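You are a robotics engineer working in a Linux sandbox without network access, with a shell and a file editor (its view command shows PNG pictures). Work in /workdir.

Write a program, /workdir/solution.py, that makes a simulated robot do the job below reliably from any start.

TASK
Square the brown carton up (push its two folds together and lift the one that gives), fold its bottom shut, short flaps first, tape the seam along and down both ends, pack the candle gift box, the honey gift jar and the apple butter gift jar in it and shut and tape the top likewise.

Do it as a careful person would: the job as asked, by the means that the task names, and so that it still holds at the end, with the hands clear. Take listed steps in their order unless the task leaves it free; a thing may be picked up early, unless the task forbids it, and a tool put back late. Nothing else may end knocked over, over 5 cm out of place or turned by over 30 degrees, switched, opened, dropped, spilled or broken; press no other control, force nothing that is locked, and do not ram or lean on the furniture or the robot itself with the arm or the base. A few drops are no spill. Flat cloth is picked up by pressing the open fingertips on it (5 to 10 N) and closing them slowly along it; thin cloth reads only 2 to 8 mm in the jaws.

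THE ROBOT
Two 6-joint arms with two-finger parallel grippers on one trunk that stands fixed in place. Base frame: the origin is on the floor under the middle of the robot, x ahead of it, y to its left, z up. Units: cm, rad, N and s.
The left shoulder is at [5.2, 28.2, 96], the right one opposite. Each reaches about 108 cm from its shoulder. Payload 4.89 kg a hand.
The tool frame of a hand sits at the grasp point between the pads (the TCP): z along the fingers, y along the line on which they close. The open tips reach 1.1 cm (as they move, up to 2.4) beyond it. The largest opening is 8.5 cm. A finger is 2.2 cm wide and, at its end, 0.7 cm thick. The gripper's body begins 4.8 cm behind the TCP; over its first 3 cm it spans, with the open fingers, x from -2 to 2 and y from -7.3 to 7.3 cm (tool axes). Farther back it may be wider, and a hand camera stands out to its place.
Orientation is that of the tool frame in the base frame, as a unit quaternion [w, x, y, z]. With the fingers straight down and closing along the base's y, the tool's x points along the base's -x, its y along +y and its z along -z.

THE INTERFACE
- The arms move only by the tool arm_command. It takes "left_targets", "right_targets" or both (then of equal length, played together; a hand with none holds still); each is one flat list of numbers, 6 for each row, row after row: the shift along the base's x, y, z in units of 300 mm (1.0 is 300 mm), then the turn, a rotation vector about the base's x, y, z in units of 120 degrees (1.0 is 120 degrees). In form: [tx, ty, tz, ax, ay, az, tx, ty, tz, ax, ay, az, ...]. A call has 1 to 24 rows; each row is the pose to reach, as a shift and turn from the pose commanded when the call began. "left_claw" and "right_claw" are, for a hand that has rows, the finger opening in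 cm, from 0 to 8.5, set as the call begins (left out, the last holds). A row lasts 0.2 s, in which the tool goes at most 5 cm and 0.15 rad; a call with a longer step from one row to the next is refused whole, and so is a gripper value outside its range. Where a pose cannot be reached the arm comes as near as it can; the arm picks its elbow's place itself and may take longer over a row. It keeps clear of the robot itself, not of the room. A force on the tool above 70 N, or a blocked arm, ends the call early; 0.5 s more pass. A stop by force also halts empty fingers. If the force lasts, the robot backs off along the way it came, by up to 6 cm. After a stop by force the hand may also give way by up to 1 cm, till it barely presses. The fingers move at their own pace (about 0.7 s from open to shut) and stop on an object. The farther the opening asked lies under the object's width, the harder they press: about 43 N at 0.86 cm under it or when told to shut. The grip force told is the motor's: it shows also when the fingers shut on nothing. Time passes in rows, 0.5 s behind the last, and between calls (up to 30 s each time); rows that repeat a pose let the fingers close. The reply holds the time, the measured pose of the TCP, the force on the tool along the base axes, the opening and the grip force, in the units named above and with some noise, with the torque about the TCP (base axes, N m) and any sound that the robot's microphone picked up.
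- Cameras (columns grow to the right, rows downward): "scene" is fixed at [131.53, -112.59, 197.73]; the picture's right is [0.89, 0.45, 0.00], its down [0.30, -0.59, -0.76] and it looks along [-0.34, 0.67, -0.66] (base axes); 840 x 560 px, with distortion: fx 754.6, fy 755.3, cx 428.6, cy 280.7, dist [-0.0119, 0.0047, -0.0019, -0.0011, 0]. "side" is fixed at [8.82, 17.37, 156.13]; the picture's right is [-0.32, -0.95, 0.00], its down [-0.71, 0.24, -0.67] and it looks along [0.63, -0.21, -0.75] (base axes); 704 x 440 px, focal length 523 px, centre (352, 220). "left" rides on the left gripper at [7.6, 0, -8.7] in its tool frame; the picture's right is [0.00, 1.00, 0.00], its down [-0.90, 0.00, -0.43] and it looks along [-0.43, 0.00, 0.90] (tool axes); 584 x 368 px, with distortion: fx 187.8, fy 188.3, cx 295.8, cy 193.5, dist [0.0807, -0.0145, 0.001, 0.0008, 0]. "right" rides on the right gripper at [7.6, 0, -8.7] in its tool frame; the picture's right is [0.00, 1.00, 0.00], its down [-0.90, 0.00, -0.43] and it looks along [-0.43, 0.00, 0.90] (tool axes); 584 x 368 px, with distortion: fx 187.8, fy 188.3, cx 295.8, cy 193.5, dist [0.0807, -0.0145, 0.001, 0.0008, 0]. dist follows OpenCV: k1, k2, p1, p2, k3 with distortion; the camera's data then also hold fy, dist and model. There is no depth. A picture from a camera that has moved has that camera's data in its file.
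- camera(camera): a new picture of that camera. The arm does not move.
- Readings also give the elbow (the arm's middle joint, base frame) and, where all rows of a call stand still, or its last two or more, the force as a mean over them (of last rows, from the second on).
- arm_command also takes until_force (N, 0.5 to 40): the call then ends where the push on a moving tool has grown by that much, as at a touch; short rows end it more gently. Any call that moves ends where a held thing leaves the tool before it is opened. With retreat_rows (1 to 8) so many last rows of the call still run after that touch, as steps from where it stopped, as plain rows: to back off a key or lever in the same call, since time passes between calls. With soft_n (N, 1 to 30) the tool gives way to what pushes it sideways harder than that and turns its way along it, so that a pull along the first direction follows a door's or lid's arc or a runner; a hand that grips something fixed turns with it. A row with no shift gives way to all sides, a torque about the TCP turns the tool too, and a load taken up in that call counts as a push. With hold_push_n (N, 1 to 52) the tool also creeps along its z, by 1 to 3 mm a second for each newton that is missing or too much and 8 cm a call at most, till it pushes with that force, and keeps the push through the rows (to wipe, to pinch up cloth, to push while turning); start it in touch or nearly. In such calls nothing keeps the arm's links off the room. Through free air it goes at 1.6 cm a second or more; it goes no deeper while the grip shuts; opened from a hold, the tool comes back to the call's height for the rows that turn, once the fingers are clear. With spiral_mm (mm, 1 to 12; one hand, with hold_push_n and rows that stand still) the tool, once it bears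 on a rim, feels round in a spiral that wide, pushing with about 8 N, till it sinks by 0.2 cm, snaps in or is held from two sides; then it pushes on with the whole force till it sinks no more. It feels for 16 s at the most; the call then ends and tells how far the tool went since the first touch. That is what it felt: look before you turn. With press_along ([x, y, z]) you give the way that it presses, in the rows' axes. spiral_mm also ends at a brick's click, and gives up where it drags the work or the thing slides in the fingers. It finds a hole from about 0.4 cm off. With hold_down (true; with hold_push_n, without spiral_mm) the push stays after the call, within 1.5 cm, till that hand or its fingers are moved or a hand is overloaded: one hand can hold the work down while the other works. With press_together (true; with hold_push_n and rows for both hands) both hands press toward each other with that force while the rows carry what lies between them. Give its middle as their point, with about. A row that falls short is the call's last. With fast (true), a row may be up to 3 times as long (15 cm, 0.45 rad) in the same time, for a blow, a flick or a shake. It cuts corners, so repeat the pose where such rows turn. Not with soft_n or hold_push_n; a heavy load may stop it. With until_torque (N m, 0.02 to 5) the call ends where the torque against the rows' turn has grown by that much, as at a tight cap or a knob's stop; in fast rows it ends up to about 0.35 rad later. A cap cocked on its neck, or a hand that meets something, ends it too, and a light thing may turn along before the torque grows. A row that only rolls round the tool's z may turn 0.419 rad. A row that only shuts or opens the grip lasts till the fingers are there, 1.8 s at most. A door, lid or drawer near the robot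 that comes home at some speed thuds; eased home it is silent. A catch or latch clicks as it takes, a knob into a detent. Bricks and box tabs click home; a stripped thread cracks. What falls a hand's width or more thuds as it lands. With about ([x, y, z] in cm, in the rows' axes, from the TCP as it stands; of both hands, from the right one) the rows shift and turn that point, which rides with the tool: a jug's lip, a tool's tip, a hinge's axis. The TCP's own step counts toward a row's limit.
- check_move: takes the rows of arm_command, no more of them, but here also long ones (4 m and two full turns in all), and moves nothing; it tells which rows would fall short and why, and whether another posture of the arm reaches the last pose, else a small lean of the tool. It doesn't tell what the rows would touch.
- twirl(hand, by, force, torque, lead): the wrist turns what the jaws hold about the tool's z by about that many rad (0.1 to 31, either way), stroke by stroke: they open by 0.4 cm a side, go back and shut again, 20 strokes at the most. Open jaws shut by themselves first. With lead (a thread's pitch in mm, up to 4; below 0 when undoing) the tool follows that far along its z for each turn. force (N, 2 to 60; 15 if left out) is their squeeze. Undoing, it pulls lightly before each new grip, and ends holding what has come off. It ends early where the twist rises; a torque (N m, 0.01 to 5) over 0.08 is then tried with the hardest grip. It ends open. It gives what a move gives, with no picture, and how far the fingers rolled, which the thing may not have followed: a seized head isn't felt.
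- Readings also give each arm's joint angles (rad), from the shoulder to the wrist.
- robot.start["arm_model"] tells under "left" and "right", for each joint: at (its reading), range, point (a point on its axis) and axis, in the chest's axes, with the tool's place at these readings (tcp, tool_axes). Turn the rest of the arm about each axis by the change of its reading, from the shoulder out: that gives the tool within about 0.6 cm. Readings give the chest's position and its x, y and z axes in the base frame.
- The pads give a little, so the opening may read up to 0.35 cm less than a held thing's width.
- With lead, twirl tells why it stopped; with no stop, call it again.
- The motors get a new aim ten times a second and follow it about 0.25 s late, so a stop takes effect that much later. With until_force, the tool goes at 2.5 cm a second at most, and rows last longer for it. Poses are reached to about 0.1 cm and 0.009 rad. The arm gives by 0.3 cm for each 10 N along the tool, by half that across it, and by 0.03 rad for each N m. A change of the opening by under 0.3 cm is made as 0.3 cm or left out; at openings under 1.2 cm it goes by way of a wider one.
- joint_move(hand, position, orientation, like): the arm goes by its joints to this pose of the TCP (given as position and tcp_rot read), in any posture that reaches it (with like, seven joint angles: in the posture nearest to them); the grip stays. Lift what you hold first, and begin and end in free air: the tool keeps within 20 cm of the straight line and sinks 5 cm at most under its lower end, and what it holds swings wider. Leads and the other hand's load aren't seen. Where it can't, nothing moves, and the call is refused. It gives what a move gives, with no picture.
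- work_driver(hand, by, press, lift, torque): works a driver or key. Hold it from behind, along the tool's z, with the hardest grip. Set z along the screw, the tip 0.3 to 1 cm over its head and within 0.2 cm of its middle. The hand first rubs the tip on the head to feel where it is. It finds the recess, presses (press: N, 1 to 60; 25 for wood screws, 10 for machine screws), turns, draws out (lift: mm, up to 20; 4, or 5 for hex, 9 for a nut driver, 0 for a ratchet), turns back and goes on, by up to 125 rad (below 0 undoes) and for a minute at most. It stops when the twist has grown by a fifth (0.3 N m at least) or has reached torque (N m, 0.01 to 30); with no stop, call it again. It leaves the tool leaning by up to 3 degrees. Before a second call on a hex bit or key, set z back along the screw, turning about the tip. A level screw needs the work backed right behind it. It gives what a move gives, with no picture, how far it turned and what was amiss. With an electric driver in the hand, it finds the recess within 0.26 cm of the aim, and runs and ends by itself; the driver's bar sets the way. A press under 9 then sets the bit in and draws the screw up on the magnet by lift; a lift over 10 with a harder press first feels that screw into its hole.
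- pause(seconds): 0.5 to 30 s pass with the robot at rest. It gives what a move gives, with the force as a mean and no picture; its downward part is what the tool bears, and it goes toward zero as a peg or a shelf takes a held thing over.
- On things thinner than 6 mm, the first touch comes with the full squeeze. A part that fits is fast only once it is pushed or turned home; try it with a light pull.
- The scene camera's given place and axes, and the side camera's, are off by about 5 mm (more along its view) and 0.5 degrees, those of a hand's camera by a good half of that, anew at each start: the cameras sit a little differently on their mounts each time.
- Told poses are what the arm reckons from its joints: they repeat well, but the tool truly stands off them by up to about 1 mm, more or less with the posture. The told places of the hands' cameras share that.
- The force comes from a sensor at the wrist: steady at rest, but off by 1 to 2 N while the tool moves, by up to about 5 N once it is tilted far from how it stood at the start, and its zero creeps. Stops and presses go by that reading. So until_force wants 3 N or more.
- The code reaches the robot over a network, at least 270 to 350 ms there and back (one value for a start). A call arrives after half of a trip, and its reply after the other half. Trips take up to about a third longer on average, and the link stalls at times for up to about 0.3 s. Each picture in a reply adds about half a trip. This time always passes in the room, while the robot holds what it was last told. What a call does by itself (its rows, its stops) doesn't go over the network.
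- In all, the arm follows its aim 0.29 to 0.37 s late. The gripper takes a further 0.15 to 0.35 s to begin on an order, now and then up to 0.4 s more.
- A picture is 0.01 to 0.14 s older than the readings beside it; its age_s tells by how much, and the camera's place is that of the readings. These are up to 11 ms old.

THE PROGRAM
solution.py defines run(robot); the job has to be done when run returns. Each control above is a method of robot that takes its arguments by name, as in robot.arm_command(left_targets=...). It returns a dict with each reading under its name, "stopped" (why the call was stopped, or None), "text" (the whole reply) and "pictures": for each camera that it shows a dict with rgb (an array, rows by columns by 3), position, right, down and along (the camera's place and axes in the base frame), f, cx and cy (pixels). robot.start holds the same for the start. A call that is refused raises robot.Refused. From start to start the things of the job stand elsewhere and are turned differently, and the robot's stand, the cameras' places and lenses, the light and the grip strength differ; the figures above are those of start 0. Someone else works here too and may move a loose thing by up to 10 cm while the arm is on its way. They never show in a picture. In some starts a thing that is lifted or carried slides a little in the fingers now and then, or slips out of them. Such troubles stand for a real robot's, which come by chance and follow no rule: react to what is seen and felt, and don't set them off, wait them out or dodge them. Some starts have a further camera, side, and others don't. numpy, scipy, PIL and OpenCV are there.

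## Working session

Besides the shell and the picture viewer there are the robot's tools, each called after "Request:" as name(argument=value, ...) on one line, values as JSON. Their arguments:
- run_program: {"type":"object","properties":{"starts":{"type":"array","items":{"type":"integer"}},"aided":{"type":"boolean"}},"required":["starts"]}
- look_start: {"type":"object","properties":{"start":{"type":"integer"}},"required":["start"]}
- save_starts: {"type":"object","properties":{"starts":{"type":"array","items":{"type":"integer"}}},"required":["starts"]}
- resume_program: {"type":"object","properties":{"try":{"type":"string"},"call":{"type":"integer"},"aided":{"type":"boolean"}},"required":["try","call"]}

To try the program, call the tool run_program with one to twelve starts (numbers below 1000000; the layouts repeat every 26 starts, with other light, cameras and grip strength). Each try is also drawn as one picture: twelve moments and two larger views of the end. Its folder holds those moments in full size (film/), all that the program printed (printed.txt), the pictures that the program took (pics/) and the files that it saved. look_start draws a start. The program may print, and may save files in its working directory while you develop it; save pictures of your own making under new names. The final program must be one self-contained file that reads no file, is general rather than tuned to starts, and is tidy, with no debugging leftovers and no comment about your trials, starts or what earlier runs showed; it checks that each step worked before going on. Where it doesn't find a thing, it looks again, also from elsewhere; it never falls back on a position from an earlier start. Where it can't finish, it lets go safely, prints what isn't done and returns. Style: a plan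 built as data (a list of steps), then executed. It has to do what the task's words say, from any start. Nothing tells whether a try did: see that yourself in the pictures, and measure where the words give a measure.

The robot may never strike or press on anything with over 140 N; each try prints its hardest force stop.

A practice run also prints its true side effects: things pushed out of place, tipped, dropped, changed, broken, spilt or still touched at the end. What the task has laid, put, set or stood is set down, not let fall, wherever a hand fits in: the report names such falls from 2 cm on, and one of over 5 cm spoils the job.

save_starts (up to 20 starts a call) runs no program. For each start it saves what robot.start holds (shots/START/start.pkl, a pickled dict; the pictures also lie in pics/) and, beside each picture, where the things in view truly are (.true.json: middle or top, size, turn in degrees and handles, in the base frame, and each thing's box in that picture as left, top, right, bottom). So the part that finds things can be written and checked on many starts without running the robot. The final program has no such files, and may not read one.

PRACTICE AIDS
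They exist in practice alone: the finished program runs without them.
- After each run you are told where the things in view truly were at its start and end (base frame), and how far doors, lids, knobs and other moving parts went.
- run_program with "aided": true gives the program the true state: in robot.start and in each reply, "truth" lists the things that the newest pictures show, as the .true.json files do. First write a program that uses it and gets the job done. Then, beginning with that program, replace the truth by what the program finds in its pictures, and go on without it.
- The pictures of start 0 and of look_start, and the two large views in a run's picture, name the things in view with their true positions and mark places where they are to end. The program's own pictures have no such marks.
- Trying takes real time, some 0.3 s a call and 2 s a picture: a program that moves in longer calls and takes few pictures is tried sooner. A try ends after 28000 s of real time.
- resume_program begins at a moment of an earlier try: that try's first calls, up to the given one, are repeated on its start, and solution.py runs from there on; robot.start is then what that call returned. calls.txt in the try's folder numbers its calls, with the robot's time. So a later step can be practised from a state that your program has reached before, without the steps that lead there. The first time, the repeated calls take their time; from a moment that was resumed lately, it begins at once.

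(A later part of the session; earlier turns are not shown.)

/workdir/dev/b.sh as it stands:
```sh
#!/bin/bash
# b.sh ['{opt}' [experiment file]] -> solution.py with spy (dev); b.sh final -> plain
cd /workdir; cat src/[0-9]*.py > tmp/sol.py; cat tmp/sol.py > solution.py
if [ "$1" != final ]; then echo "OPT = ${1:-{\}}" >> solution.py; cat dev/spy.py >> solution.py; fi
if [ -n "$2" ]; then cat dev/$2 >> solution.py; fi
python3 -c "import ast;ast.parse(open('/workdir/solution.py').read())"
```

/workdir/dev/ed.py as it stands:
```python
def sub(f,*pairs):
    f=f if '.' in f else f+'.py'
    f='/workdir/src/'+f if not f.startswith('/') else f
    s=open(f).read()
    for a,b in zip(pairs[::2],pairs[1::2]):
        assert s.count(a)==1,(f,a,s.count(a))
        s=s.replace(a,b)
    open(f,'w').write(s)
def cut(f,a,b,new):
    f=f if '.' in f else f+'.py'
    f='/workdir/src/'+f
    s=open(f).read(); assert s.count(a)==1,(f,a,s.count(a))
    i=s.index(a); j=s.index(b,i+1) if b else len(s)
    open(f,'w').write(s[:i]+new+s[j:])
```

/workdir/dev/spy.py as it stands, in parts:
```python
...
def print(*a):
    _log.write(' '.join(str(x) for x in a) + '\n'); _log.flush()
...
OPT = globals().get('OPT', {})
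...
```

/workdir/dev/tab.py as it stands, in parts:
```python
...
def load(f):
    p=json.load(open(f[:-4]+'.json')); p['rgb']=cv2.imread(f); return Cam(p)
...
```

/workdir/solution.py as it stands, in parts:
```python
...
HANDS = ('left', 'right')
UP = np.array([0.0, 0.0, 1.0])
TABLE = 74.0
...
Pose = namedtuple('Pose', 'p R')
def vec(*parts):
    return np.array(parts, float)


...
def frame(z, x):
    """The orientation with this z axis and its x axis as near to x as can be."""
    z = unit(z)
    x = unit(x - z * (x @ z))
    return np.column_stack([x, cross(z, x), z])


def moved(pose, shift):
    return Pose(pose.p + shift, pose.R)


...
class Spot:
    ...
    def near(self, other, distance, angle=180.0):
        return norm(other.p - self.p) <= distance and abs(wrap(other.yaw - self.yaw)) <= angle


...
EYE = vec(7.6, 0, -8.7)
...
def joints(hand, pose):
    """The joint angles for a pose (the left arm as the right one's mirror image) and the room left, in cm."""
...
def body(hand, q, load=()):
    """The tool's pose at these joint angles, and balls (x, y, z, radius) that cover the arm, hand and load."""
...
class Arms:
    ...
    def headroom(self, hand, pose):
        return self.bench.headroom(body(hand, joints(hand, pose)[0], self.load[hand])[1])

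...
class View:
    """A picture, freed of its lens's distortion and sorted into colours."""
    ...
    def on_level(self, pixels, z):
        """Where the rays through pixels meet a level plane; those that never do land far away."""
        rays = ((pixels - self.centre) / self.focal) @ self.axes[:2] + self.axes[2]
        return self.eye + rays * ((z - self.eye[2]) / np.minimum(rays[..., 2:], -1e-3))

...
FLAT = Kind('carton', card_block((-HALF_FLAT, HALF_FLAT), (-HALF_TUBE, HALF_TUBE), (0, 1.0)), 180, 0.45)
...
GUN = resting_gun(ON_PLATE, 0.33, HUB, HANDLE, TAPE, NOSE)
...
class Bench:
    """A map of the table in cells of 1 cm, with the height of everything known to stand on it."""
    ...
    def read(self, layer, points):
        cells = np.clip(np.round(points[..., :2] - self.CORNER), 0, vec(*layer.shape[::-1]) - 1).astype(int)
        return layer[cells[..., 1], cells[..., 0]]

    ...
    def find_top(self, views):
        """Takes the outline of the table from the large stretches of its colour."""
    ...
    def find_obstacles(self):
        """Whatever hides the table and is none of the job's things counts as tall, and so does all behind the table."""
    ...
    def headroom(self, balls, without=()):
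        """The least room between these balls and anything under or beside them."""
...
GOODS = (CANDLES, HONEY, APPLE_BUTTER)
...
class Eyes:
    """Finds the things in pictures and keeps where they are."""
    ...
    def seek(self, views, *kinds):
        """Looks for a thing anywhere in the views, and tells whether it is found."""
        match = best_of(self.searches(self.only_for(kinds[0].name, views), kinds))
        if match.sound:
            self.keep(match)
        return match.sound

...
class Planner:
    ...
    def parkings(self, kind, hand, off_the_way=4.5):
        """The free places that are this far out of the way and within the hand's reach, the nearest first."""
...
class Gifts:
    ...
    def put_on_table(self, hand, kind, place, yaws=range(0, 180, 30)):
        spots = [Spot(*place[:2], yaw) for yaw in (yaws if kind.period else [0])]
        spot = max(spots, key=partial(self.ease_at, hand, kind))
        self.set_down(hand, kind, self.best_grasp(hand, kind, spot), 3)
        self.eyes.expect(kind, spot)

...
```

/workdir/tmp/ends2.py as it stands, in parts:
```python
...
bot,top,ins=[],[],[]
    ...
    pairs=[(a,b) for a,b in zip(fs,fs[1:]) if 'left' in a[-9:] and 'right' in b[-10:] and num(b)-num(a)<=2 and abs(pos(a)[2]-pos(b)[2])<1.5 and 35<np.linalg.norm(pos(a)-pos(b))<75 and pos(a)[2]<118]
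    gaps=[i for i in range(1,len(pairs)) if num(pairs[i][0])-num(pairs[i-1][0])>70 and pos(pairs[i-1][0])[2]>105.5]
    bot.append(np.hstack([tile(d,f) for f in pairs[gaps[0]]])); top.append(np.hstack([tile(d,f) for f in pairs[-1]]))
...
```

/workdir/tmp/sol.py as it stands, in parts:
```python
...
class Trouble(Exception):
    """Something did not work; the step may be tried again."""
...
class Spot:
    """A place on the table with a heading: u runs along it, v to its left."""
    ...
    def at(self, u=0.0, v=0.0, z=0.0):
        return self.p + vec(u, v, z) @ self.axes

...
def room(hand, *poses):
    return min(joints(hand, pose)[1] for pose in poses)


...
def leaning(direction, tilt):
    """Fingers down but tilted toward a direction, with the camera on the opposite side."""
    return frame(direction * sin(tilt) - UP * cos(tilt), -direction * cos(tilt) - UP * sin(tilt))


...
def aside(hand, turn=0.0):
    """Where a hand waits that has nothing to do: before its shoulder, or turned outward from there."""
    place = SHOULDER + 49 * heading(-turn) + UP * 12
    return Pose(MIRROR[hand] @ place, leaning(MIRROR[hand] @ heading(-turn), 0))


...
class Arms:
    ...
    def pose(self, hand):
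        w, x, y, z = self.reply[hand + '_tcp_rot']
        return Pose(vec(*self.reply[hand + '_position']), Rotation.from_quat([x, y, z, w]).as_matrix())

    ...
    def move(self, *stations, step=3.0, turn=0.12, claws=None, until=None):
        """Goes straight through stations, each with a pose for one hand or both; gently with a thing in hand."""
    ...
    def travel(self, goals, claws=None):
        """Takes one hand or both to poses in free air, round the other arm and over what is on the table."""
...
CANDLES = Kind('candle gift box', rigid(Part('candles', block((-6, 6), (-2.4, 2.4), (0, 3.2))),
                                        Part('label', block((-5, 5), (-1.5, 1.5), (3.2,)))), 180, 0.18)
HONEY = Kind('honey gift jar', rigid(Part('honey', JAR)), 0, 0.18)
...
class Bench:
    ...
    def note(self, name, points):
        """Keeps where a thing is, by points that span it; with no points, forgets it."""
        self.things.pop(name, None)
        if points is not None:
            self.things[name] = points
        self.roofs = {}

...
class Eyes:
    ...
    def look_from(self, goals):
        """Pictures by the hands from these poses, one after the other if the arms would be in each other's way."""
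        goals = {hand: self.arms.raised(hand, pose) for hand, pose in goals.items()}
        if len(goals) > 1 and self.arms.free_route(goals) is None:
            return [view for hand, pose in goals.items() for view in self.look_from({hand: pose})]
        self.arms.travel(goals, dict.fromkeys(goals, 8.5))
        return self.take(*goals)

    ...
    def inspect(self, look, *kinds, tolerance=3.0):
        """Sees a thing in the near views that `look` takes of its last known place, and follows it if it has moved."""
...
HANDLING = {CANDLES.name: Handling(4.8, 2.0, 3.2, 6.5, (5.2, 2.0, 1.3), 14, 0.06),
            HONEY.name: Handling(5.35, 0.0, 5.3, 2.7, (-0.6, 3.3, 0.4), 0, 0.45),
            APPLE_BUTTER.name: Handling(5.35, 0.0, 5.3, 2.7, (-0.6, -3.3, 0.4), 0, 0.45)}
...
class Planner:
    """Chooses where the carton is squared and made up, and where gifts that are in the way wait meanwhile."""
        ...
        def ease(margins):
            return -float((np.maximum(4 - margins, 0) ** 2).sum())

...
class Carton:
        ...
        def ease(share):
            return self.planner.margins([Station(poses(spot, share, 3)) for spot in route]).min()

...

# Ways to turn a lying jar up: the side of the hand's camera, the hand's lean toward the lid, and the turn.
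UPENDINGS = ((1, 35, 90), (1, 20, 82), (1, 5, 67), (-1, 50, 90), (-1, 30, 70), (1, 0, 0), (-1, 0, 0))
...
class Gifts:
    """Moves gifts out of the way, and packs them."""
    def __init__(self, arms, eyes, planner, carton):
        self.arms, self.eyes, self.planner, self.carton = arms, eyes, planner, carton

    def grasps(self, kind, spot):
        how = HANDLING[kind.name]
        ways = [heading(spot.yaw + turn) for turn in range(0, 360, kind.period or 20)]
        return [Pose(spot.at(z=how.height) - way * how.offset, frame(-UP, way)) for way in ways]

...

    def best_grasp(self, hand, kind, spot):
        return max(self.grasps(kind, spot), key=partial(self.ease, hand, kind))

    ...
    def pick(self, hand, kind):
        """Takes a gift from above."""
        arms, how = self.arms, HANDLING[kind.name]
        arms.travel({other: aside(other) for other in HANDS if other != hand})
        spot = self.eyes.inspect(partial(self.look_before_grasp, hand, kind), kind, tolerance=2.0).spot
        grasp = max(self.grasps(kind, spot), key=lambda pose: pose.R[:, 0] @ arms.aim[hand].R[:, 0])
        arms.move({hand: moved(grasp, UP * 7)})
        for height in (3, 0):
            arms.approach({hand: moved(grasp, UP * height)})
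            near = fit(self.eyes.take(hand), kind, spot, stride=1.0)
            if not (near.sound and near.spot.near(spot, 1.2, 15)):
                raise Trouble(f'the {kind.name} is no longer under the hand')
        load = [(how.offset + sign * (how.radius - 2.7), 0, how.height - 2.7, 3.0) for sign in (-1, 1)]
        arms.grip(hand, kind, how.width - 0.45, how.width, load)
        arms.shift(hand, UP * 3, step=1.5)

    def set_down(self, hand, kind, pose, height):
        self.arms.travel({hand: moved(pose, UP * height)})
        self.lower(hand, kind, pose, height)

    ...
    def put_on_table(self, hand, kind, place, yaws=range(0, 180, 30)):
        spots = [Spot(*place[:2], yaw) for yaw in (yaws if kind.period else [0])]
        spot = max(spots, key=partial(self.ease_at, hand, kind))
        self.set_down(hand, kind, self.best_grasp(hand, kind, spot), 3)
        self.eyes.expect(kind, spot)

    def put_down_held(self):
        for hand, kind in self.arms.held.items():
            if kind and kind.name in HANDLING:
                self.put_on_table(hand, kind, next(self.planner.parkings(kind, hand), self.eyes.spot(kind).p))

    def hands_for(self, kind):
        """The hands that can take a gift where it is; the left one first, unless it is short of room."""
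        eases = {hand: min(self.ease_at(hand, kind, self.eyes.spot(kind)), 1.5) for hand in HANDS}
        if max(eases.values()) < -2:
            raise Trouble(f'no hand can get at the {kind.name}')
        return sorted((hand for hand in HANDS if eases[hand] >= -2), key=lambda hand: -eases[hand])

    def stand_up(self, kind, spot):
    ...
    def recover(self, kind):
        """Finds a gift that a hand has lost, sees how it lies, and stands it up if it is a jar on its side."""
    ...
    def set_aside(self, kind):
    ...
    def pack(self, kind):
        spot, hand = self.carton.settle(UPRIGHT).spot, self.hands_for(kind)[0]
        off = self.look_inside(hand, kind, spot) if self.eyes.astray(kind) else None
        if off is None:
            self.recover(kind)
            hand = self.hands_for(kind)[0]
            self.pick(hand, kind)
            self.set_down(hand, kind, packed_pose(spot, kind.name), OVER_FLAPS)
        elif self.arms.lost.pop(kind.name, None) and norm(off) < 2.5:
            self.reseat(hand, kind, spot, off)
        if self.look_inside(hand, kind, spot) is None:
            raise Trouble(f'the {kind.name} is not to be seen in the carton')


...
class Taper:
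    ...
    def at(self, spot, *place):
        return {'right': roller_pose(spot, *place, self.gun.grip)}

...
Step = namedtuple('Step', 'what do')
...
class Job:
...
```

View /workdir/tmp/a.png

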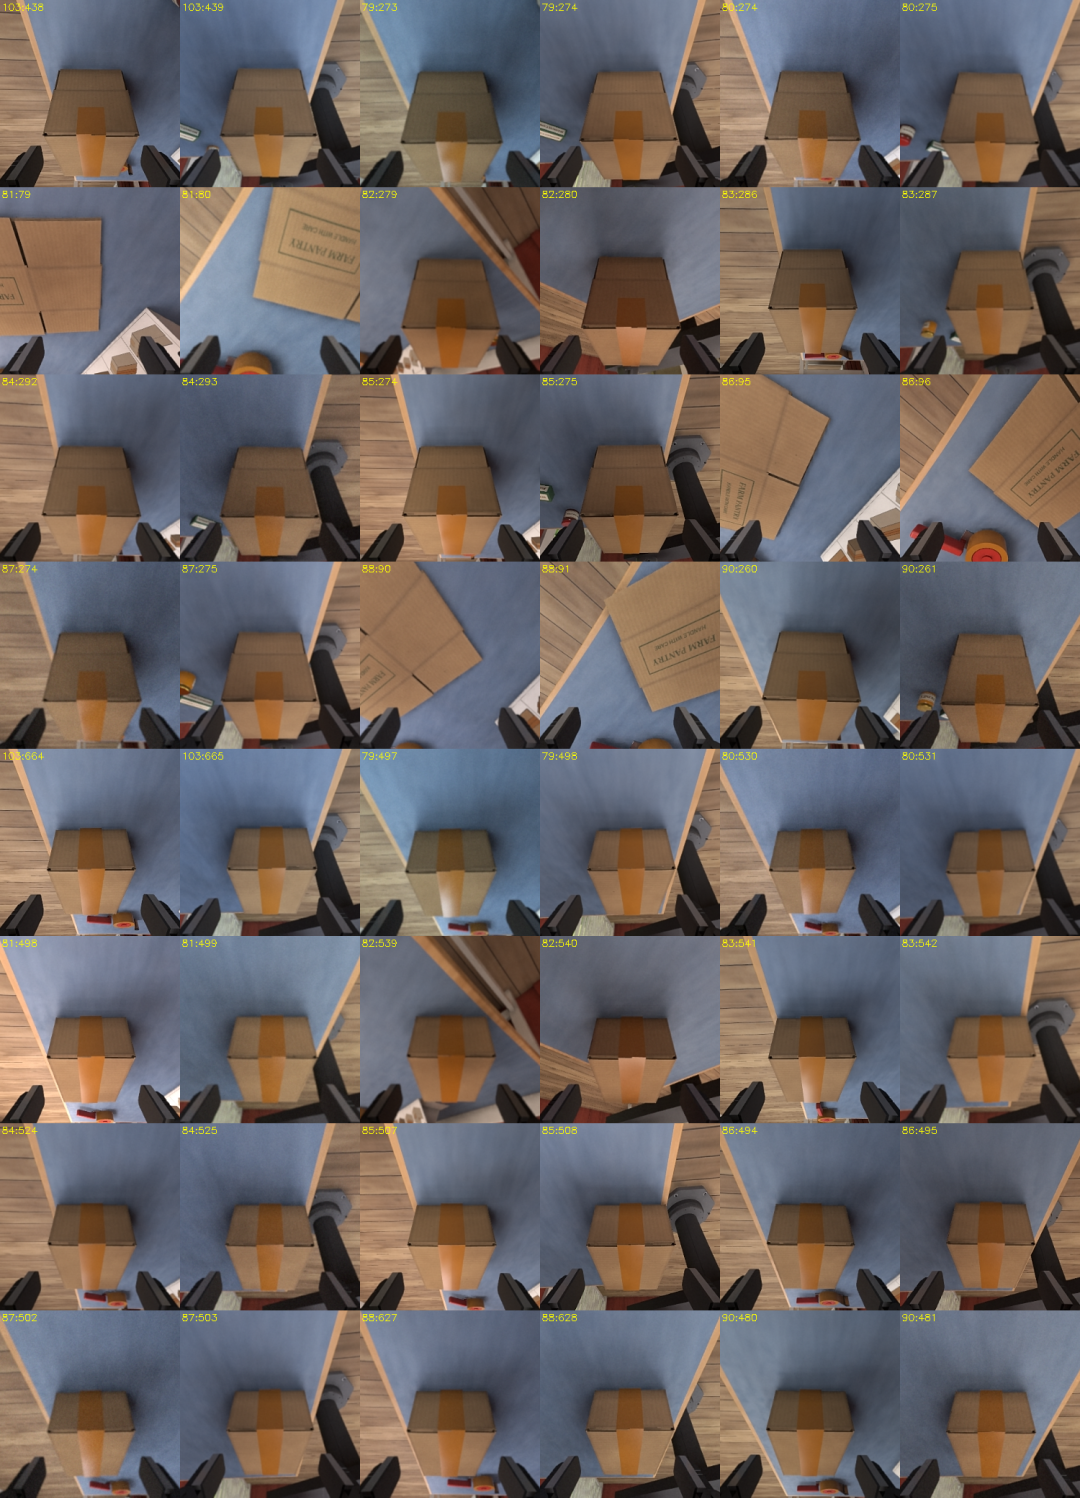

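View /workdir/runs/078_start82/film.png

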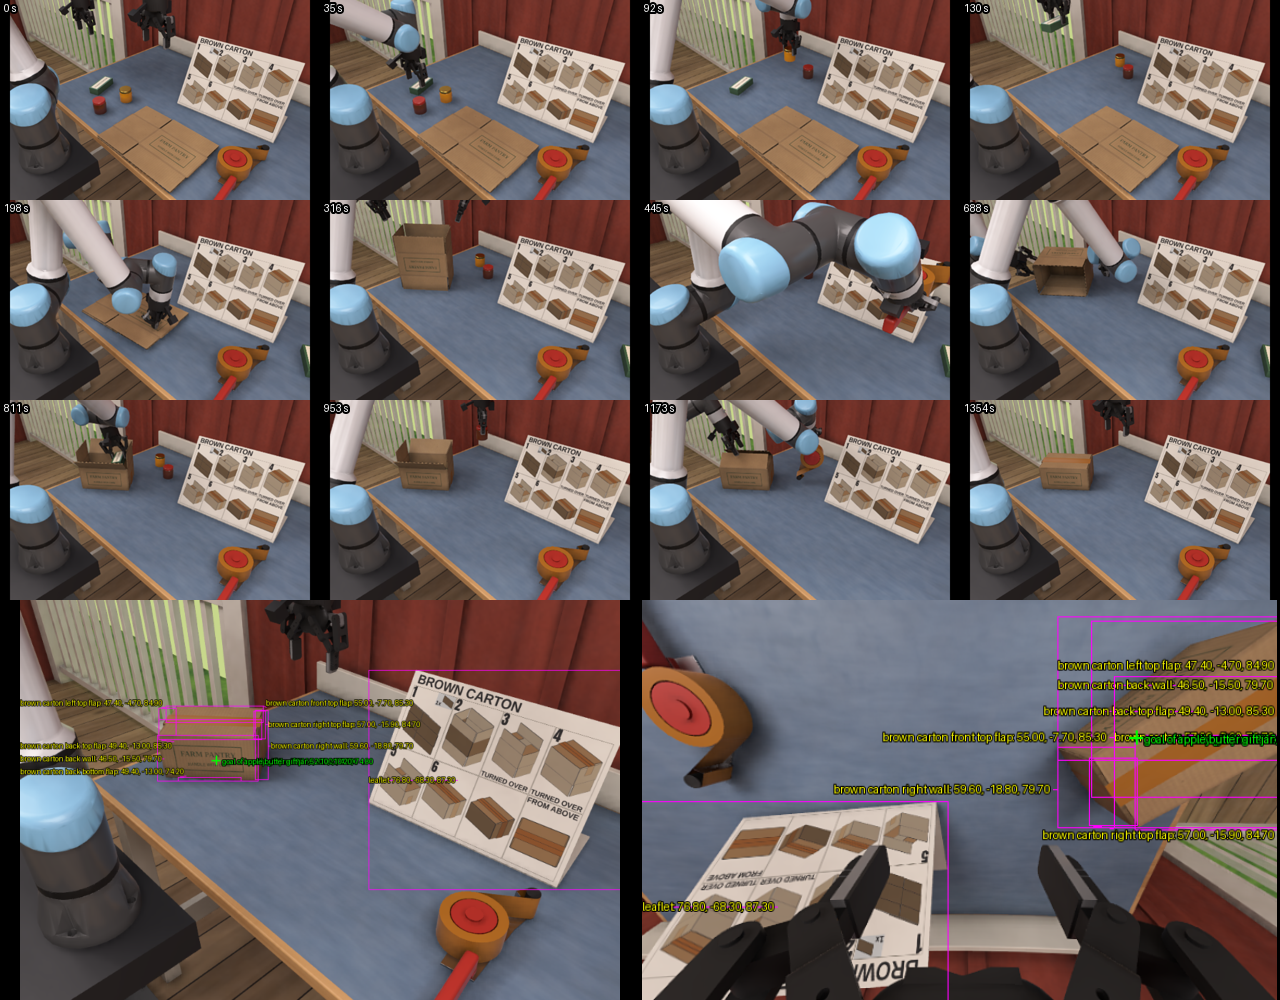

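```bash
cd /workdir; python3 - <<'E'
import cv2,numpy as np,glob,json,os
d='runs/078_start82/pics/'
ims=[]
for n in (352,356,359,361,377,382,385,390,394,396,399,417):
    f=d+'%03d_right.png'%n; im=cv2.imread(f); j=json.load(open(f[:-4]+'.json'))
    print(n,np.round(j['position']),np.round(j['along'],2))
    im=cv2.resize(im,None,fx=.62,fy=.62,interpolation=cv2.INTER_AREA); cv2.putText(im,str(n),(2,14),0,.5,(0,255,255),1); ims.append(im)
cv2.imwrite('tmp/a.png',np.vstack([np.hstack(ims[i:i+4]) for i in (0,4,8)]))
E
grep -h "leaflet" runs/07[16]_*/log.txt | head -3; python3 - <<'E'
import glob,json
for f in sorted(glob.glob('/workdir/shots/*/pics/*scene*.true.json')+glob.glob('/workdir/shots/*/*scene*.true.json')):
    s=int(f.split('/')[3])
    if s in (4,):
        t=json.load(open(f)); t=t['things'] if isinstance(t,dict) else t
        print(f,[k for k in t if k['name']=='leaflet'])
E
```

```text
352 [ 72. -33. 104.] [-0.53  0.6  -0.6 ]
356 [ 75. -19.  98.] [ 0.41  0.15 -0.9 ]
359 [ 75. -19.  91.] [ 0.4   0.14 -0.9 ]
361 [ 75. -19.  88.] [ 0.4   0.14 -0.9 ]
377 [ 72. -33. 103.] [-0.53  0.61 -0.6 ]
382 [ 68. -28.  98.] [ 0.44 -0.   -0.9 ]
385 [ 68. -28.  91.] [ 0.43  0.   -0.9 ]
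390 [ 72. -33. 103.] [-0.53  0.6  -0.59]
394 [ 68. -28.  98.] [ 0.43  0.   -0.9 ]
396 [ 76. -31.  98.] [ 0.43  0.   -0.9 ]
399 [ 76. -31.  91.] [ 0.43  0.   -0.9 ]
417 [ 72. -33. 103.] [-0.53  0.6  -0.6 ]
/workdir/shots/4/pics/000_scene.true.json []
```

View /workdir/tmp/a.png

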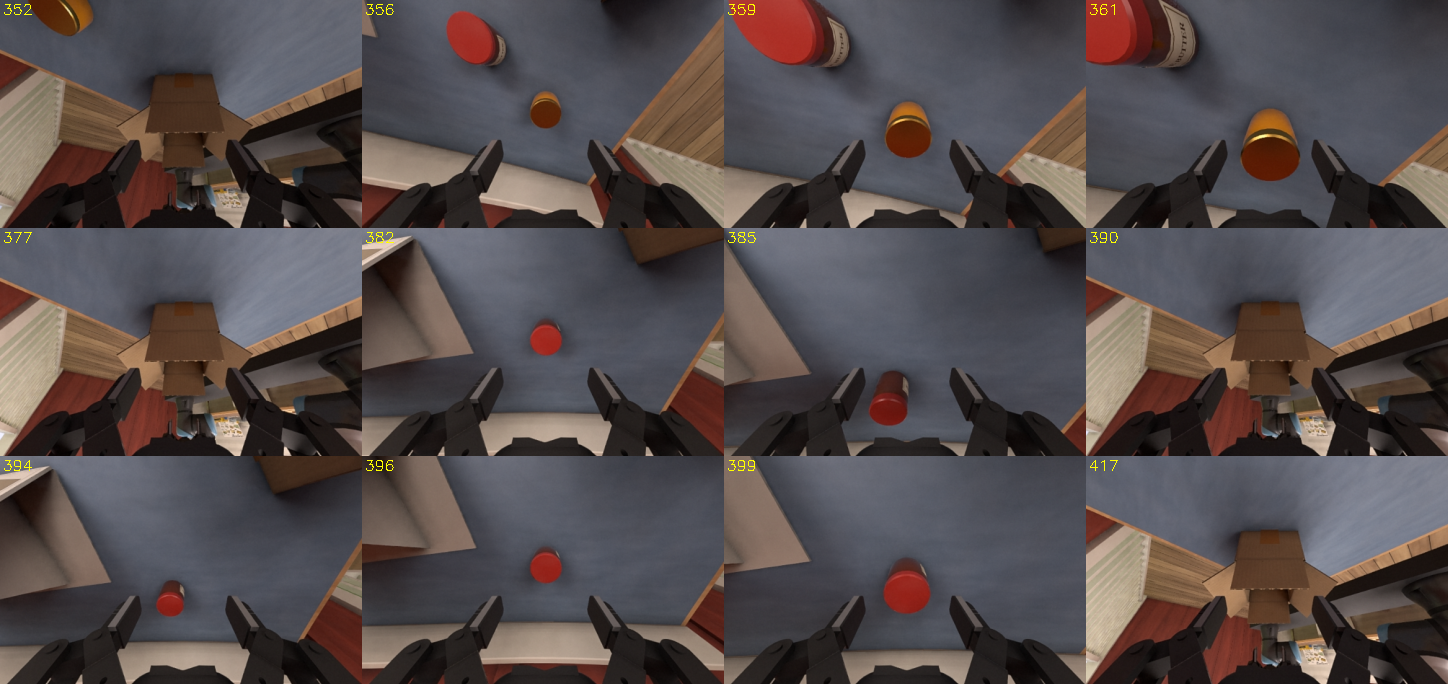

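```bash
cd /workdir; cat > tmp/leaf.py <<'E'
import cv2,numpy as np,json,glob,pickle
exec(open('/workdir/solution.py').read())
d='/workdir/runs/078_start82/pics/'
def view(n,cam,b):
    f=d+'%03d_%s'%(n,cam); j=json.load(open(f+'.json')); j['rgb']=cv2.imread(f+'.png')[...,::-1]
    return View(j,b,1.0 if cam in HANDS else .3),j
b=Bench()
for n,(x,y) in {356:(15,36),382:(111,125),385:(86,145),394:(110,126),396:(114,91),399:(86,105)}.items():
    v,j=view(n,'right',b); K=np.array([[j['f'],0,j['cx']],[0,j['fy'],j['cy']],[0,0,1]])
    p=cv2.undistortPoints(np.array([[[x/.62,y/.62]]]),K,np.array(j['dist']),P=K)[0,0]
    print(n,v.on_level(p,TABLE).round(1))
views=[view(n,c,b)[0] for n,c in ((1,'left'),(2,'right'),(3,'scene'),(4,'side'))]
b.find_top(views); b.find_obstacles()
views+=[view(n,c,b)[0] for n,c in ((7,'left'),(8,'right'),(10,'left'),(11,'right'),(13,'scene'),(14,'side'))]
b.find_top(views)
class R: start={'pictures':{}}
e=Eyes(R,None,b)
for k in (FLAT,GUN,*GOODS): e.seek(views,k)
b.find_obstacles()
print('ground map, rows y=-30..-90 step -4, columns x=54..98 step 4')
for y in range(-30,-92,-4): print('%4d'%y,' '.join('%3d'%b.read(b.ground,vec(x,y,0)) for x in range(54,102,4)))
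for n in (382,394,396,399):
    v,j=view(n,'right',b); a=v.axes
    cam=np.array([(0,1,0),(-.9,0,-.43),(-.43,0,.9)]); Rm=a.T@cam; Rm=frame(Rm[:,2],Rm[:,0]); P=Pose(v.eye-Rm@EYE,Rm)
    balls=body('right',joints('right',P)[0])[1]
    hs=[b.headroom(x[None],('table',*b.things)) for x in balls]; i=int(np.argmin(hs)); print(n,P.p.round(1),'headroom %.1f'%hs[i],i,balls[i].round(0))
P=moved(P,-UP*3); balls=body('right',joints('right',P)[0])[1]; hs=[b.headroom(x[None],('table',*b.things)) for x in balls]
for i in np.argsort(hs)[:4]: print('grasp',i,'%.1f'%hs[i],balls[i].round(0))
E
python3 tmp/leaf.py; grep -rh -o '"name": "leaflet"[^}]*' shots/*/pics/*.true.json | head -2
```

```text
356 [ 81.1 -44.6  74. ]
382 [ 81.4 -44.5  74. ]
385 [ 81.4 -44.7  74. ]
394 [ 81.4 -44.6  74. ]
396 [ 81.1 -44.4  74. ]
399 [ 81.3 -44.6  74. ]
ground map, rows y=-30..-90 step -4, columns x=54..98 step 4
 -30 -40 -40 -40 -40 -40 -40 -40 -40 -40 -40 -40 -40
 -34 -40 -40 -40 -40 -40 -40 -40 -40 -40 -40 -40 -40
 -38 -40 -40 -40 -40 -40 -40 -40 -40 -40 -40 -40 -40
 -42 -40 -40 -40 -40 -40 -40 -40 -40 -40 -40 -40 -40
 -46 -40 -40 -40 -40  16  24  28 -40 -40 -40 -40 -40
 -50 -40 -40 -40   7  15  23  28  28 -40 -40 -40 -40
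 -54 -40 -40 -40   6  14  21  28  28 -40 -40 -40 -40
 -58 -40 -40 -40   4  12  20  28  28  28 -40 -40 -40
 -62 -40 -40 -40   3  11  19  27  28  28 -40 -40 -40
 -66 -40 -40 -40   2  10  18  26  28  28  28 -40 -40
 -70 -40 -40 -40   2   9  17  24  28  28  28 -40 -40
 -74 -40 -40 -40   2   7  15  23  28  28  28  28 -40
 -78 -40 -40 -40 -40   6  14  22  28  28  28 -40 -40
 -82 -40 -40 -40 -40   5  13  21  28  28  28 -40 -40
 -86 -40 -40 -40 -40   4  12  20  28  28 -40 -40 -40
 -90 -40 -40 -40 -40 -40 -40 -40 -40 -40 -40 -40 -40
382 [ 76.1 -28.1  89.3] headroom 8.4 25 [ 76. -33.  95.   3.]
394 [ 76.  -27.9  89.3] headroom 10.1 13 [ 66. -43. 113.   4.]
396 [ 83.6 -30.6  89.3] headroom 7.4 13 [ 73. -45. 113.   4.]
399 [ 83.4 -30.5  82.3] headroom 0.9 13 [ 73. -45. 107.   4.]
grasp 13 -1.4 [ 73. -45. 104.   4.]
grasp 14 0.7 [ 73. -40. 104.   4.]
grasp 12 3.9 [ 68. -43. 107.   4.]
grasp 15 6.6 [ 73. -35. 104.   4.]
"name": "leaflet", "centre": [87.2, -64.4, 87.3], "size": [42.0, 19.3, 26.5], "yaw": -82.0, "tilt": 0, "foot_top_z": [74.0, 100.5], "box": [-22, 272, 150, 397]
"name": "leaflet", "centre": [87.2, -64.4, 87.3], "size": [42.0, 19.3, 26.5], "yaw": -82.0, "tilt": 0, "foot_top_z": [74.0, 100.5], "box": [177, 222, 379, 380]
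```

```bash
cd /workdir; cp -r src src_078; cp solution.py tmp/solution_078.py; cd dev; python3 - <<'E'
from ed import *
sub('8a_gifts',
"""# Ways to turn a lying jar up""","""# How a hand may lean at a gift where it has no room to stand upright.
LEANS = (0, 15, -15, 30, -30)
# Ways to turn a lying jar up""",
"""        self.arms, self.eyes, self.planner, self.carton = arms, eyes, planner, carton

    def grasps(self, kind, spot):
""","""        self.arms, self.eyes, self.planner, self.carton = arms, eyes, planner, carton
        self.lean = 0

    def grasps(self, kind, spot, lean):
""",
"way * how.offset, frame(-UP, way))","way * how.offset, leaning(-way, lean))")
cut('8a_gifts',"    def best_grasp(","        arms.move({hand: moved(grasp, UP * 7)})",
'''    def best_grasp(self, hand, kind, spot, lean):
        return max(self.grasps(kind, spot, lean), key=partial(self.ease, hand, kind))

    def ease_at(self, hand, kind, spot, lean):
        return self.ease(hand, kind, self.best_grasp(hand, kind, spot, lean))

    def access(self, hand, kind, spot):
        """How well a hand gets at a gift, and at which lean. It leans only to gain room that it lacks."""
        return max((min(self.ease_at(hand, kind, spot, lean), 1.5) - abs(lean) / 30, lean) for lean in LEANS)

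    def hands_for(self, kind):
        """The hands that can take a gift where it is; the left one first, unless it is short of room."""
        eases = {hand: self.access(hand, kind, self.eyes.spot(kind))[0] for hand in HANDS}
        best = max(eases.values())
        if best < -2:
            raise Trouble(f'no hand can get at the {kind.name}')
        return sorted((hand for hand in HANDS if eases[hand] >= min(best, 0)), key=lambda hand: -eases[hand])

    def look_before_grasp(self, hand, kind, match):
        self.lean = self.access(hand, kind, match.spot)[1]
        return self.eyes.look_from({hand: moved(self.best_grasp(hand, kind, match.spot, self.lean), UP * 10)})

    def pick(self, hand, kind):
        """Takes a gift from above."""
        arms, how = self.arms, HANDLING[kind.name]
        arms.travel({other: aside(other) for other in HANDS if other != hand})
        spot = self.eyes.inspect(partial(self.look_before_grasp, hand, kind), kind, tolerance=2.0).spot
        if hand not in self.hands_for(kind):
            raise Trouble(f'the {hand} hand has no room at the {kind.name}')
        grasp = max(self.grasps(kind, spot, self.lean), key=lambda pose: np.sum(pose.R * arms.aim[hand].R))
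''')
sub('8a_gifts',
"""        load = [(how.offset + sign * (how.radius - 2.7), 0, how.height - 2.7, 3.0) for sign in (-1, 1)]
""","""        load = [(*(spot.at(sign * (how.radius - 2.7), 0, 2.7) - grasp.p) @ grasp.R, 3.0) for sign in (-1, 1)]
""",
"""        spot = max(spots, key=partial(self.ease_at, hand, kind))
        self.set_down(hand, kind, self.best_grasp(hand, kind, spot), 3)
""","""        spot = max(spots, key=partial(self.ease_at, hand, kind, lean=self.lean))
        self.set_down(hand, kind, self.best_grasp(hand, kind, spot, self.lean), 3)
""",
'''    def hands_for(self, kind):
        """The hands that can take a gift where it is; the left one first, unless it is short of room."""
        eases = {hand: min(self.ease_at(hand, kind, self.eyes.spot(kind)), 1.5) for hand in HANDS}
        if max(eases.values()) < -2:
            raise Trouble(f'no hand can get at the {kind.name}')
        return sorted((hand for hand in HANDS if eases[hand] >= -2), key=lambda hand: -eases[hand])
''','''    def pick_upright(self, kind):
        """Takes a gift with an upright hand and tells which. A hand that has to lean first moves it to a free place."""
        for _ in range(3):
            hand = self.hands_for(kind)[0]
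            self.pick(hand, kind)
            if not self.lean:
                return hand
            self.put_down_held()
        raise Trouble(f'there is no room to take the {kind.name} with an upright hand')
''',
"""            hand = self.hands_for(kind)[0]
            self.pick(hand, kind)
            self.set_down(hand, kind, packed_pose""","""            hand = self.pick_upright(kind)
            self.set_down(hand, kind, packed_pose""")
E
cat > /workdir/dev/x5.py <<'E'
# forces leaning picks while the way is cleared, then an upright pick; stops there
_access = Gifts.access
def access(s, hand, kind, spot):
    r = _access(s, hand, kind, spot)
    if r[1] and r[0] > -2: print('   lean', CLOCK[1], hand, kind.name[:6], '%.1f %d' % r)
    return r
Gifts.access = access
if OPT.get('force'):
    def trial(j, kind, leans):
        global LEANS
        LEANS = leans; j.gifts.recover(kind); j.gifts.set_aside(kind)
    def plan(j):
        return [Step('find', j.eyes.take_stock), Step('choose', j.planner.choose), Step('clear', j.gifts.clear_the_way)] + [Step('%s %s' % (k.name, l), partial(trial, j, k, l)) for k in GOODS for l in ((30,), (-30,), (0, 15, -15, 30, -30))]
    Job.plan = plan
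E
cd /workdir; awk 'length>120{print FILENAME":"FNR}' src/*.py; dev/b.sh "{'force':True}" x5.py
python3 - <<'E'
import re
s=open('/workdir/tmp/leaf.py').read().replace("/workdir/solution.py","/workdir/tmp/sol.py")
s=s[:s.index("for n,(x,y)")]+s[s.index("views=[view"):s.index("print('ground map")]+'''
import time
g=Gifts(None,e,Planner(e,b),None)
for k in GOODS: b.note(k.name,None)
for p in ((76,-28),(83.5,-30.6),(83,-36),(78,-37),(88,-33)):
    t=time.time(); print(p,[(round(float(a),1),l) for a,l in (g.access(h,k,Spot(*p,30)) for k in (HONEY,CANDLES) for h in HANDS)],'upright %.1f'%g.ease_at('right',HONEY,Spot(*p),0),'%.1fs'%(time.time()-t))
'''
exec(s)
E
```

```text
(76, -28) [(0.5, 30), (1.5, 0), (-5.6, -30), (1.5, 0)] upright 5.1 0.2s
(83.5, -30.6) [(-3.9, 30), (1.0, 15), (-12.3, -30), (1.0, -15)] upright -1.0 0.2s
(83, -36) [(-7.3, 30), (1.0, 15), (-16.2, -30), (0.4, 15)] upright -0.6 0.2s
(78, -37) [(-4.5, 30), (1.5, 0), (-14.1, -30), (1.0, 0)] upright 2.8 0.2s
(88, -33) [(-8.9, 30), (0.5, 30), (-17.1, -30), (-0.9, -30)] upright -2.5 0.2s
```

Request:
run_program(starts=[82,1])

```text
start 82: the program ran to its end; ended at 444 s after 221 calls; force stops 0; side effects: none; picture: runs/079_start82/film.png
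truly, at the start (base frame, cm): brown carton middle [38.5, -50.5, 74.2], turned -88.0 degrees; candle gift box middle [45.9, -13.2, 75.6], turned -161.0 degrees; brown carton inside top [33.5, -50.7, 81.8], turned -88.0 degrees; honey gift jar middle [47.9, -29.1, 77.0], turned 128.0 degrees; apple butter gift jar middle [35.1, -27.9, 77.0], turned 146.0 degrees; brown carton left top flap middle [47.4, -46.7, 74.8], turned to 0.0 degrees (shut 90.0, open 0.0); brown carton front top flap middle [47.9, -50.2, 74.2], turned to 0.0 degrees (shut 90.0, open 0.0); brown carton left wall middle [38.4, -47.0, 74.8], turned to 2.0 degrees (shut 90.0, open 0.0); brown carton back top flap middle [48.4, -65.2, 75.1], turned to 0.0 degrees (shut 90.0, open 0.0); brown carton back wall middle [39.0, -65.5, 75.1], turned to 178.0 degrees (shut 90.0, open 0.0); brown carton left bottom flap middle [29.4, -47.4, 74.8], turned to 0.0 degrees (shut 90.0, open 0.0); brown carton front bottom flap middle [29.1, -50.9, 74.2], turned to 0.0 degrees (shut 90.0, open 0.0); brown carton right top flap middle [48.1, -68.7, 74.4], turned to -0.0 degrees (shut 90.0, open 0.0); brown carton right wall middle [39.2, -69.0, 74.4], turned to 2.0 degrees (shut 90.0, open 0.0); brown carton back bottom flap middle [29.7, -65.9, 75.1], turned to 0.0 degrees (shut 90.0, open 0.0); leaflet middle [74.7, -66.3, 87.3], turned -81.0 degrees
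truly, at the end (base frame, cm): brown carton middle [38.5, -50.5, 74.2], turned -88.0 degrees; candle gift box middle [67.7, -102.1, 75.6], turned 30.0 degrees; brown carton inside top [33.5, -50.7, 81.8], turned -88.0 degrees; honey gift jar middle [82.1, -15.9, 77.0], turned 129.0 degrees; apple butter gift jar middle [76.0, -28.0, 77.0], turned 146.0 degrees; brown carton left top flap middle [47.4, -46.7, 74.8], turned to 0.0 degrees (shut 90.0, open 0.0); brown carton front top flap middle [47.9, -50.2, 74.2], turned to 0.0 degrees (shut 90.0, open 0.0); leaflet middle [74.7, -66.3, 87.3], turned -81.0 degrees; brown carton left wall middle [38.4, -47.0, 74.8], turned to 2.0 degrees (shut 90.0, open 0.0)
truly, parts that move: brown carton left top flap turns from 90 (shut) to 0 (open) degrees: 0 at the start, 0 to 0 on the way, 0 at the end; brown carton front top flap turns from 90 (shut) to 0 (open) degrees: 0 at the start, 0 to 0 on the way, 0 at the end; brown carton left wall turns from 90 (shut) to 0 (open) degrees: 2 at the start, 2 to 2 on the way, 2 at the end; brown carton back top flap turns from 90 (shut) to 0 (open) degrees: 0 at the start, 0 to 0 on the way, 0 at the end; brown carton back wall turns from 90 (shut) to 0 (open) degrees: 178 at the start, 178 to 178 on the way, 178 at the end; brown carton left bottom flap turns from 90 (shut) to 0 (open) degrees: 0 at the start, 0 to 0 on the way, 0 at the end; brown carton front bottom flap turns from 90 (shut) to 0 (open) degrees: 0 at the start, 0 to 0 on the way, 0 at the end; brown carton right top flap turns from 90 (shut) to 0 (open) degrees: -0 at the start, -0 to -0 on the way, -0 at the end

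start 1: the program ran to its end; ended at 157 s after 79 calls; force stops 0; side effects: none; picture: runs/079_start1/film.png
truly, at the start (base frame, cm): brown carton middle [83.2, -16.5, 74.2], turned -55.0 degrees; candle gift box middle [78.0, 6.9, 75.6], turned 0.0 degrees; brown carton inside top [79.1, -19.4, 81.8], turned -55.0 degrees; honey gift jar middle [52.8, -12.4, 77.0], turned 55.0 degrees; apple butter gift jar middle [55.9, 9.8, 77.0], turned -60.0 degrees; brown carton back bottom flap middle [84.2, -34.2, 75.1], turned to 0.0 degrees (shut 90.0, open 0.0); brown carton right bottom flap middle [86.5, -36.8, 74.4], turned to -0.0 degrees (shut 90.0, open 0.0); brown carton front bottom flap middle [75.5, -21.9, 74.2], turned to 0.0 degrees (shut 90.0, open 0.0); brown carton left bottom flap middle [73.8, -18.8, 74.8], turned to 0.0 degrees (shut 90.0, open 0.0); brown carton back wall middle [91.8, -28.8, 75.1], turned to 178.0 degrees (shut 90.0, open 0.0); brown carton right wall middle [93.9, -31.6, 74.4], turned to 2.0 degrees (shut 90.0, open 0.0); brown carton left wall middle [81.2, -13.6, 74.8], turned to 2.0 degrees (shut 90.0, open 0.0)
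truly, at the end (base frame, cm): brown carton middle [83.2, -16.5, 74.2], turned -55.0 degrees; candle gift box middle [80.3, 20.0, 75.6], turned 0.0 degrees; brown carton inside top [79.1, -19.4, 81.8], turned -55.0 degrees; honey gift jar middle [35.8, 10.0, 77.0], turned 76.0 degrees; apple butter gift jar middle [55.8, 22.1, 77.0], turned -40.0 degrees; leaflet middle [114.5, 8.4, 87.3], turned -45.0 degrees; brown carton left top flap middle [88.5, -8.4, 74.8], turned to 0.0 degrees (shut 90.0, open 0.0); brown carton front bottom flap middle [75.5, -21.9, 74.2], turned to 0.0 degrees (shut 90.0, open 0.0); brown carton left bottom flap middle [73.8, -18.8, 74.8], turned to 0.0 degrees (shut 90.0, open 0.0); brown carton back bottom flap middle [84.2, -34.2, 75.1], turned to 0.0 degrees (shut 90.0, open 0.0)
truly, parts that move: brown carton back bottom flap turns from 90 (shut) to 0 (open) degrees: 0 at the start, 0 to 0 on the way, 0 at the end; brown carton right bottom flap turns from 90 (shut) to 0 (open) degrees: -0 at the start, -0 to -0 on the way, -0 at the end; brown carton front bottom flap turns from 90 (shut) to 0 (open) degrees: 0 at the start, 0 to 0 on the way, 0 at the end; brown carton left bottom flap turns from 90 (shut) to 0 (open) degrees: 0 at the start, 0 to 0 on the way, 0 at the end; brown carton back wall turns from 90 (shut) to 0 (open) degrees: 178 at the start, 178 to 178 on the way, 178 at the end; brown carton right wall turns from 90 (shut) to 0 (open) degrees: 2 at the start, 2 to 2 on the way, 2 at the end; brown carton left wall turns from 90 (shut) to 0 (open) degrees: 2 at the start, 2 to 2 on the way, 2 at the end; brown carton right top flap turns from 90 (shut) to 0 (open) degrees: -0 at the start, -0 to -0 on the way,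 -0 at the end
```

```bash
cd /workdir; for s in 82 1; do echo "--- $s"; sed -n '/== candle/,$p' runs/079_start$s/log.txt | grep -v "see \|lean " | cut -c1-130 | uniq -c | head -30; done; grep lean runs/079_start1/log.txt | head -4
```

```text
--- 82
      1 == candle gift box (30,) call 70 t 167
      1 == candle gift box (-30,) call 87 t 201
      1 == candle gift box (0, 15, -15, 30, -30) call 105 t 237
      1 == honey gift jar (30,) call 121 t 262
      1 == honey gift jar (-30,) call 139 t 300
      1 == honey gift jar (0, 15, -15, 30, -30) call 156 t 330
      1 == apple butter gift jar (30,) call 172 t 358
      1 == apple butter gift jar (-30,) call 188 t 385
      1 == apple butter gift jar (0, 15, -15, 30, -30) call 205 t 415
      1 The carton is packed and taped.
--- 1
      1 == candle gift box (30,) call 61 t 122
      1 == candle gift box (-30,) call 77 t 151
      5 candle gift box (-30,): there is no free place for the candle gift box
      1 Not done: candle gift box (-30,); candle gift box (0, 15, -15, 30, -30); honey gift jar (30,); honey gift jar (-30,); honey gift j
   lean 61 left candle 0.5 30
   lean 61 right candle 0.5 30
   lean 62 left candle 0.5 30
   lean 64 left candle 0.5 30
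```

```bash
cd /workdir/dev; python3 - <<'E'
from ed import *
sub('8a_gifts',
"""        best = max(eases.values())
        if best < -2:
            raise Trouble(f'no hand can get at the {kind.name}')
        return sorted((hand for hand in HANDS if eases[hand] >= min(best, 0)), key=lambda hand: -eases[hand])
""","""        if max(eases.values()) < -2:
            raise Trouble(f'no hand can get at the {kind.name}')
        return sorted((hand for hand in HANDS if eases[hand] >= -2), key=lambda hand: -eases[hand])
""",
"""        arms, how = self.arms, HANDLING[kind.name]
        arms.travel({other""","""        arms, how, before = self.arms, HANDLING[kind.name], self.eyes.spot(kind)
        arms.travel({other""",
"""        if hand not in self.hands_for(kind):
            raise Trouble(f'the {hand} hand has no room at the {kind.name}')
""","""        if not spot.near(before, 1.5, 15) and self.access(hand, kind, spot)[0] < 0:
            raise Trouble(f'the {kind.name} has moved to where the {hand} hand has no room')
""",
"""                return hand
            self.put_down_held()
""","""                return hand
            self.put_on_table(hand, kind, next(self.planner.parkings(kind, hand, -math.inf), self.eyes.spot(kind).p))
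""")
E
cd /workdir; awk 'length>120{print FILENAME":"FNR}' src/*.py; dev/b.sh final; grep -c "OPT\|Spy" solution.py; python3 -c "exec(open('solution.py').read()); print('loads')"
sed -i 's/if num(pairs\[i\]\[0\])-num(pairs\[i-1\]\[0\])>70 and pos(pairs\[i-1\]\[0\])\[2\]>105.5/if num(pairs[i][0])-num(pairs[i-1][0])>70 and 105.5<pos(pairs[i-1][0])[2]<110 and i>3/' tmp/ends2.py
python3 tmp/ends2.py 078_start81 078_start86 078_start88; python3 - <<'E'
import cv2,numpy as np
a=cv2.imread('/workdir/tmp/bot.png'); cv2.imwrite('/workdir/tmp/a.png',cv2.resize(a,None,fx=.7,fy=.7,interpolation=cv2.INTER_AREA))
E
```

```text
0
loads
```

View /workdir/tmp/a.png

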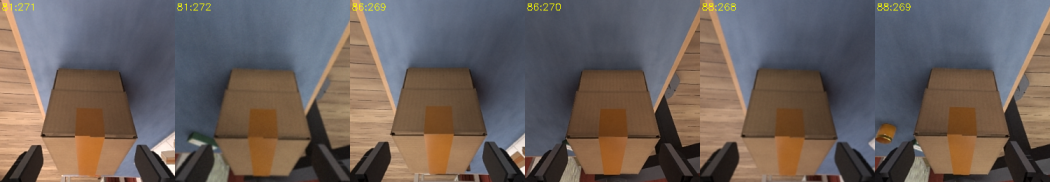

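Request:
run_program(starts=[82])

```text
start 82: the program ran to its end; ended at 1311 s after 469 calls; force stops 0; side effects: none; picture: runs/080_start82/film.png
truly, at the start (base frame, cm): brown carton middle [38.5, -50.5, 74.2], turned -88.0 degrees; candle gift box middle [45.9, -13.2, 75.6], turned -161.0 degrees; brown carton inside top [33.5, -50.7, 81.8], turned -88.0 degrees; honey gift jar middle [47.9, -29.1, 77.0], turned 128.0 degrees; apple butter gift jar middle [35.1, -27.9, 77.0], turned 146.0 degrees; brown carton left top flap middle [47.4, -46.7, 74.8], turned to 0.0 degrees (shut 90.0, open 0.0); brown carton front top flap middle [47.9, -50.2, 74.2], turned to 0.0 degrees (shut 90.0, open 0.0); brown carton left wall middle [38.4, -47.0, 74.8], turned to 2.0 degrees (shut 90.0, open 0.0); brown carton back top flap middle [48.4, -65.2, 75.1], turned to 0.0 degrees (shut 90.0, open 0.0); brown carton back wall middle [39.0, -65.5, 75.1], turned to 178.0 degrees (shut 90.0, open 0.0); brown carton left bottom flap middle [29.4, -47.4, 74.8], turned to 0.0 degrees (shut 90.0, open 0.0); brown carton front bottom flap middle [29.1, -50.9, 74.2], turned to 0.0 degrees (shut 90.0, open 0.0); brown carton right top flap middle [48.1, -68.7, 74.4], turned to -0.0 degrees (shut 90.0, open 0.0); brown carton right wall middle [39.2, -69.0, 74.4], turned to 2.0 degrees (shut 90.0, open 0.0); brown carton back bottom flap middle [29.7, -65.9, 75.1], turned to 0.0 degrees (shut 90.0, open 0.0); leaflet middle [74.7, -66.3, 87.3], turned -81.0 degrees
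truly, at the end (base frame, cm): brown carton middle [56.0, -5.5, 79.7], turned -50.0 degrees; candle gift box middle [54.6, -15.0, 76.3], turned -138.0 degrees; brown carton inside top [50.2, -10.5, 74.8], turned -50.0 degrees; honey gift jar middle [52.8, -8.1, 77.4], turned 146.0 degrees; apple butter gift jar middle [47.9, -12.5, 77.4], turned 47.0 degrees; brown carton right top flap middle [55.0, -16.3, 84.7], turned to 92.6 degrees (shut 90.0, open 0.0); brown carton right wall middle [57.6, -19.2, 79.7], turned to 88.5 degrees (shut 90.0, open 0.0); brown carton back top flap middle [47.5, -13.3, 85.3], turned to 90.3 degrees (shut 90.0, open 0.0); brown carton back wall middle [44.6, -15.8, 79.7], turned to 91.5 degrees (shut 90.0, open 0.0); leaflet middle [74.7, -66.3, 87.3], turned -81.0 degrees; brown carton front top flap middle [53.1, -8.0, 85.3], turned to 90.3 degrees (shut 90.0, open 0.0); brown carton right bottom flap middle [55.0, -16.3, 74.5], turned to 89.7 degrees (shut 90.0, open 0.0); brown carton left top flap middle [45.6, -5.0, 84.9], turned to 90.0 degrees (shut 90.0, open 0.0)
truly, parts that move: brown carton left top flap turns from 90 (shut) to 0 (open) degrees: 0 at the start, 0 to 147.7 on the way, 90 at the end; brown carton front top flap turns from 90 (shut) to 0 (open) degrees: 0 at the start, -78.7 to 90.3 on the way, 90.3 at the end; brown carton left wall turns from 90 (shut) to 0 (open) degrees: 2 at the start, 2 to 133 on the way, 88.5 at the end; brown carton back top flap turns from 90 (shut) to 0 (open) degrees: 0 at the start, -80.2 to 90.3 on the way, 90.3 at the end; brown carton back wall turns from 90 (shut) to 0 (open) degrees: 178 at the start, 47 to 178 on the way, 91.5 at the end; brown carton left bottom flap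 turns from 90 (shut) to 0 (open) degrees: 0 at the start, 0 to 153 on the way, 90 at the end; brown carton front bottom flap turns from 90 (shut) to 0 (open) degrees: 0 at the start, 0 to 90.4 on the way, 90 at the end; brown carton right top flap turns from 90 (shut) to 0 (open) degrees: -0 at the start, -0 to 152.3 on the way, 92.6 at the end
The carton is packed and taped.
```

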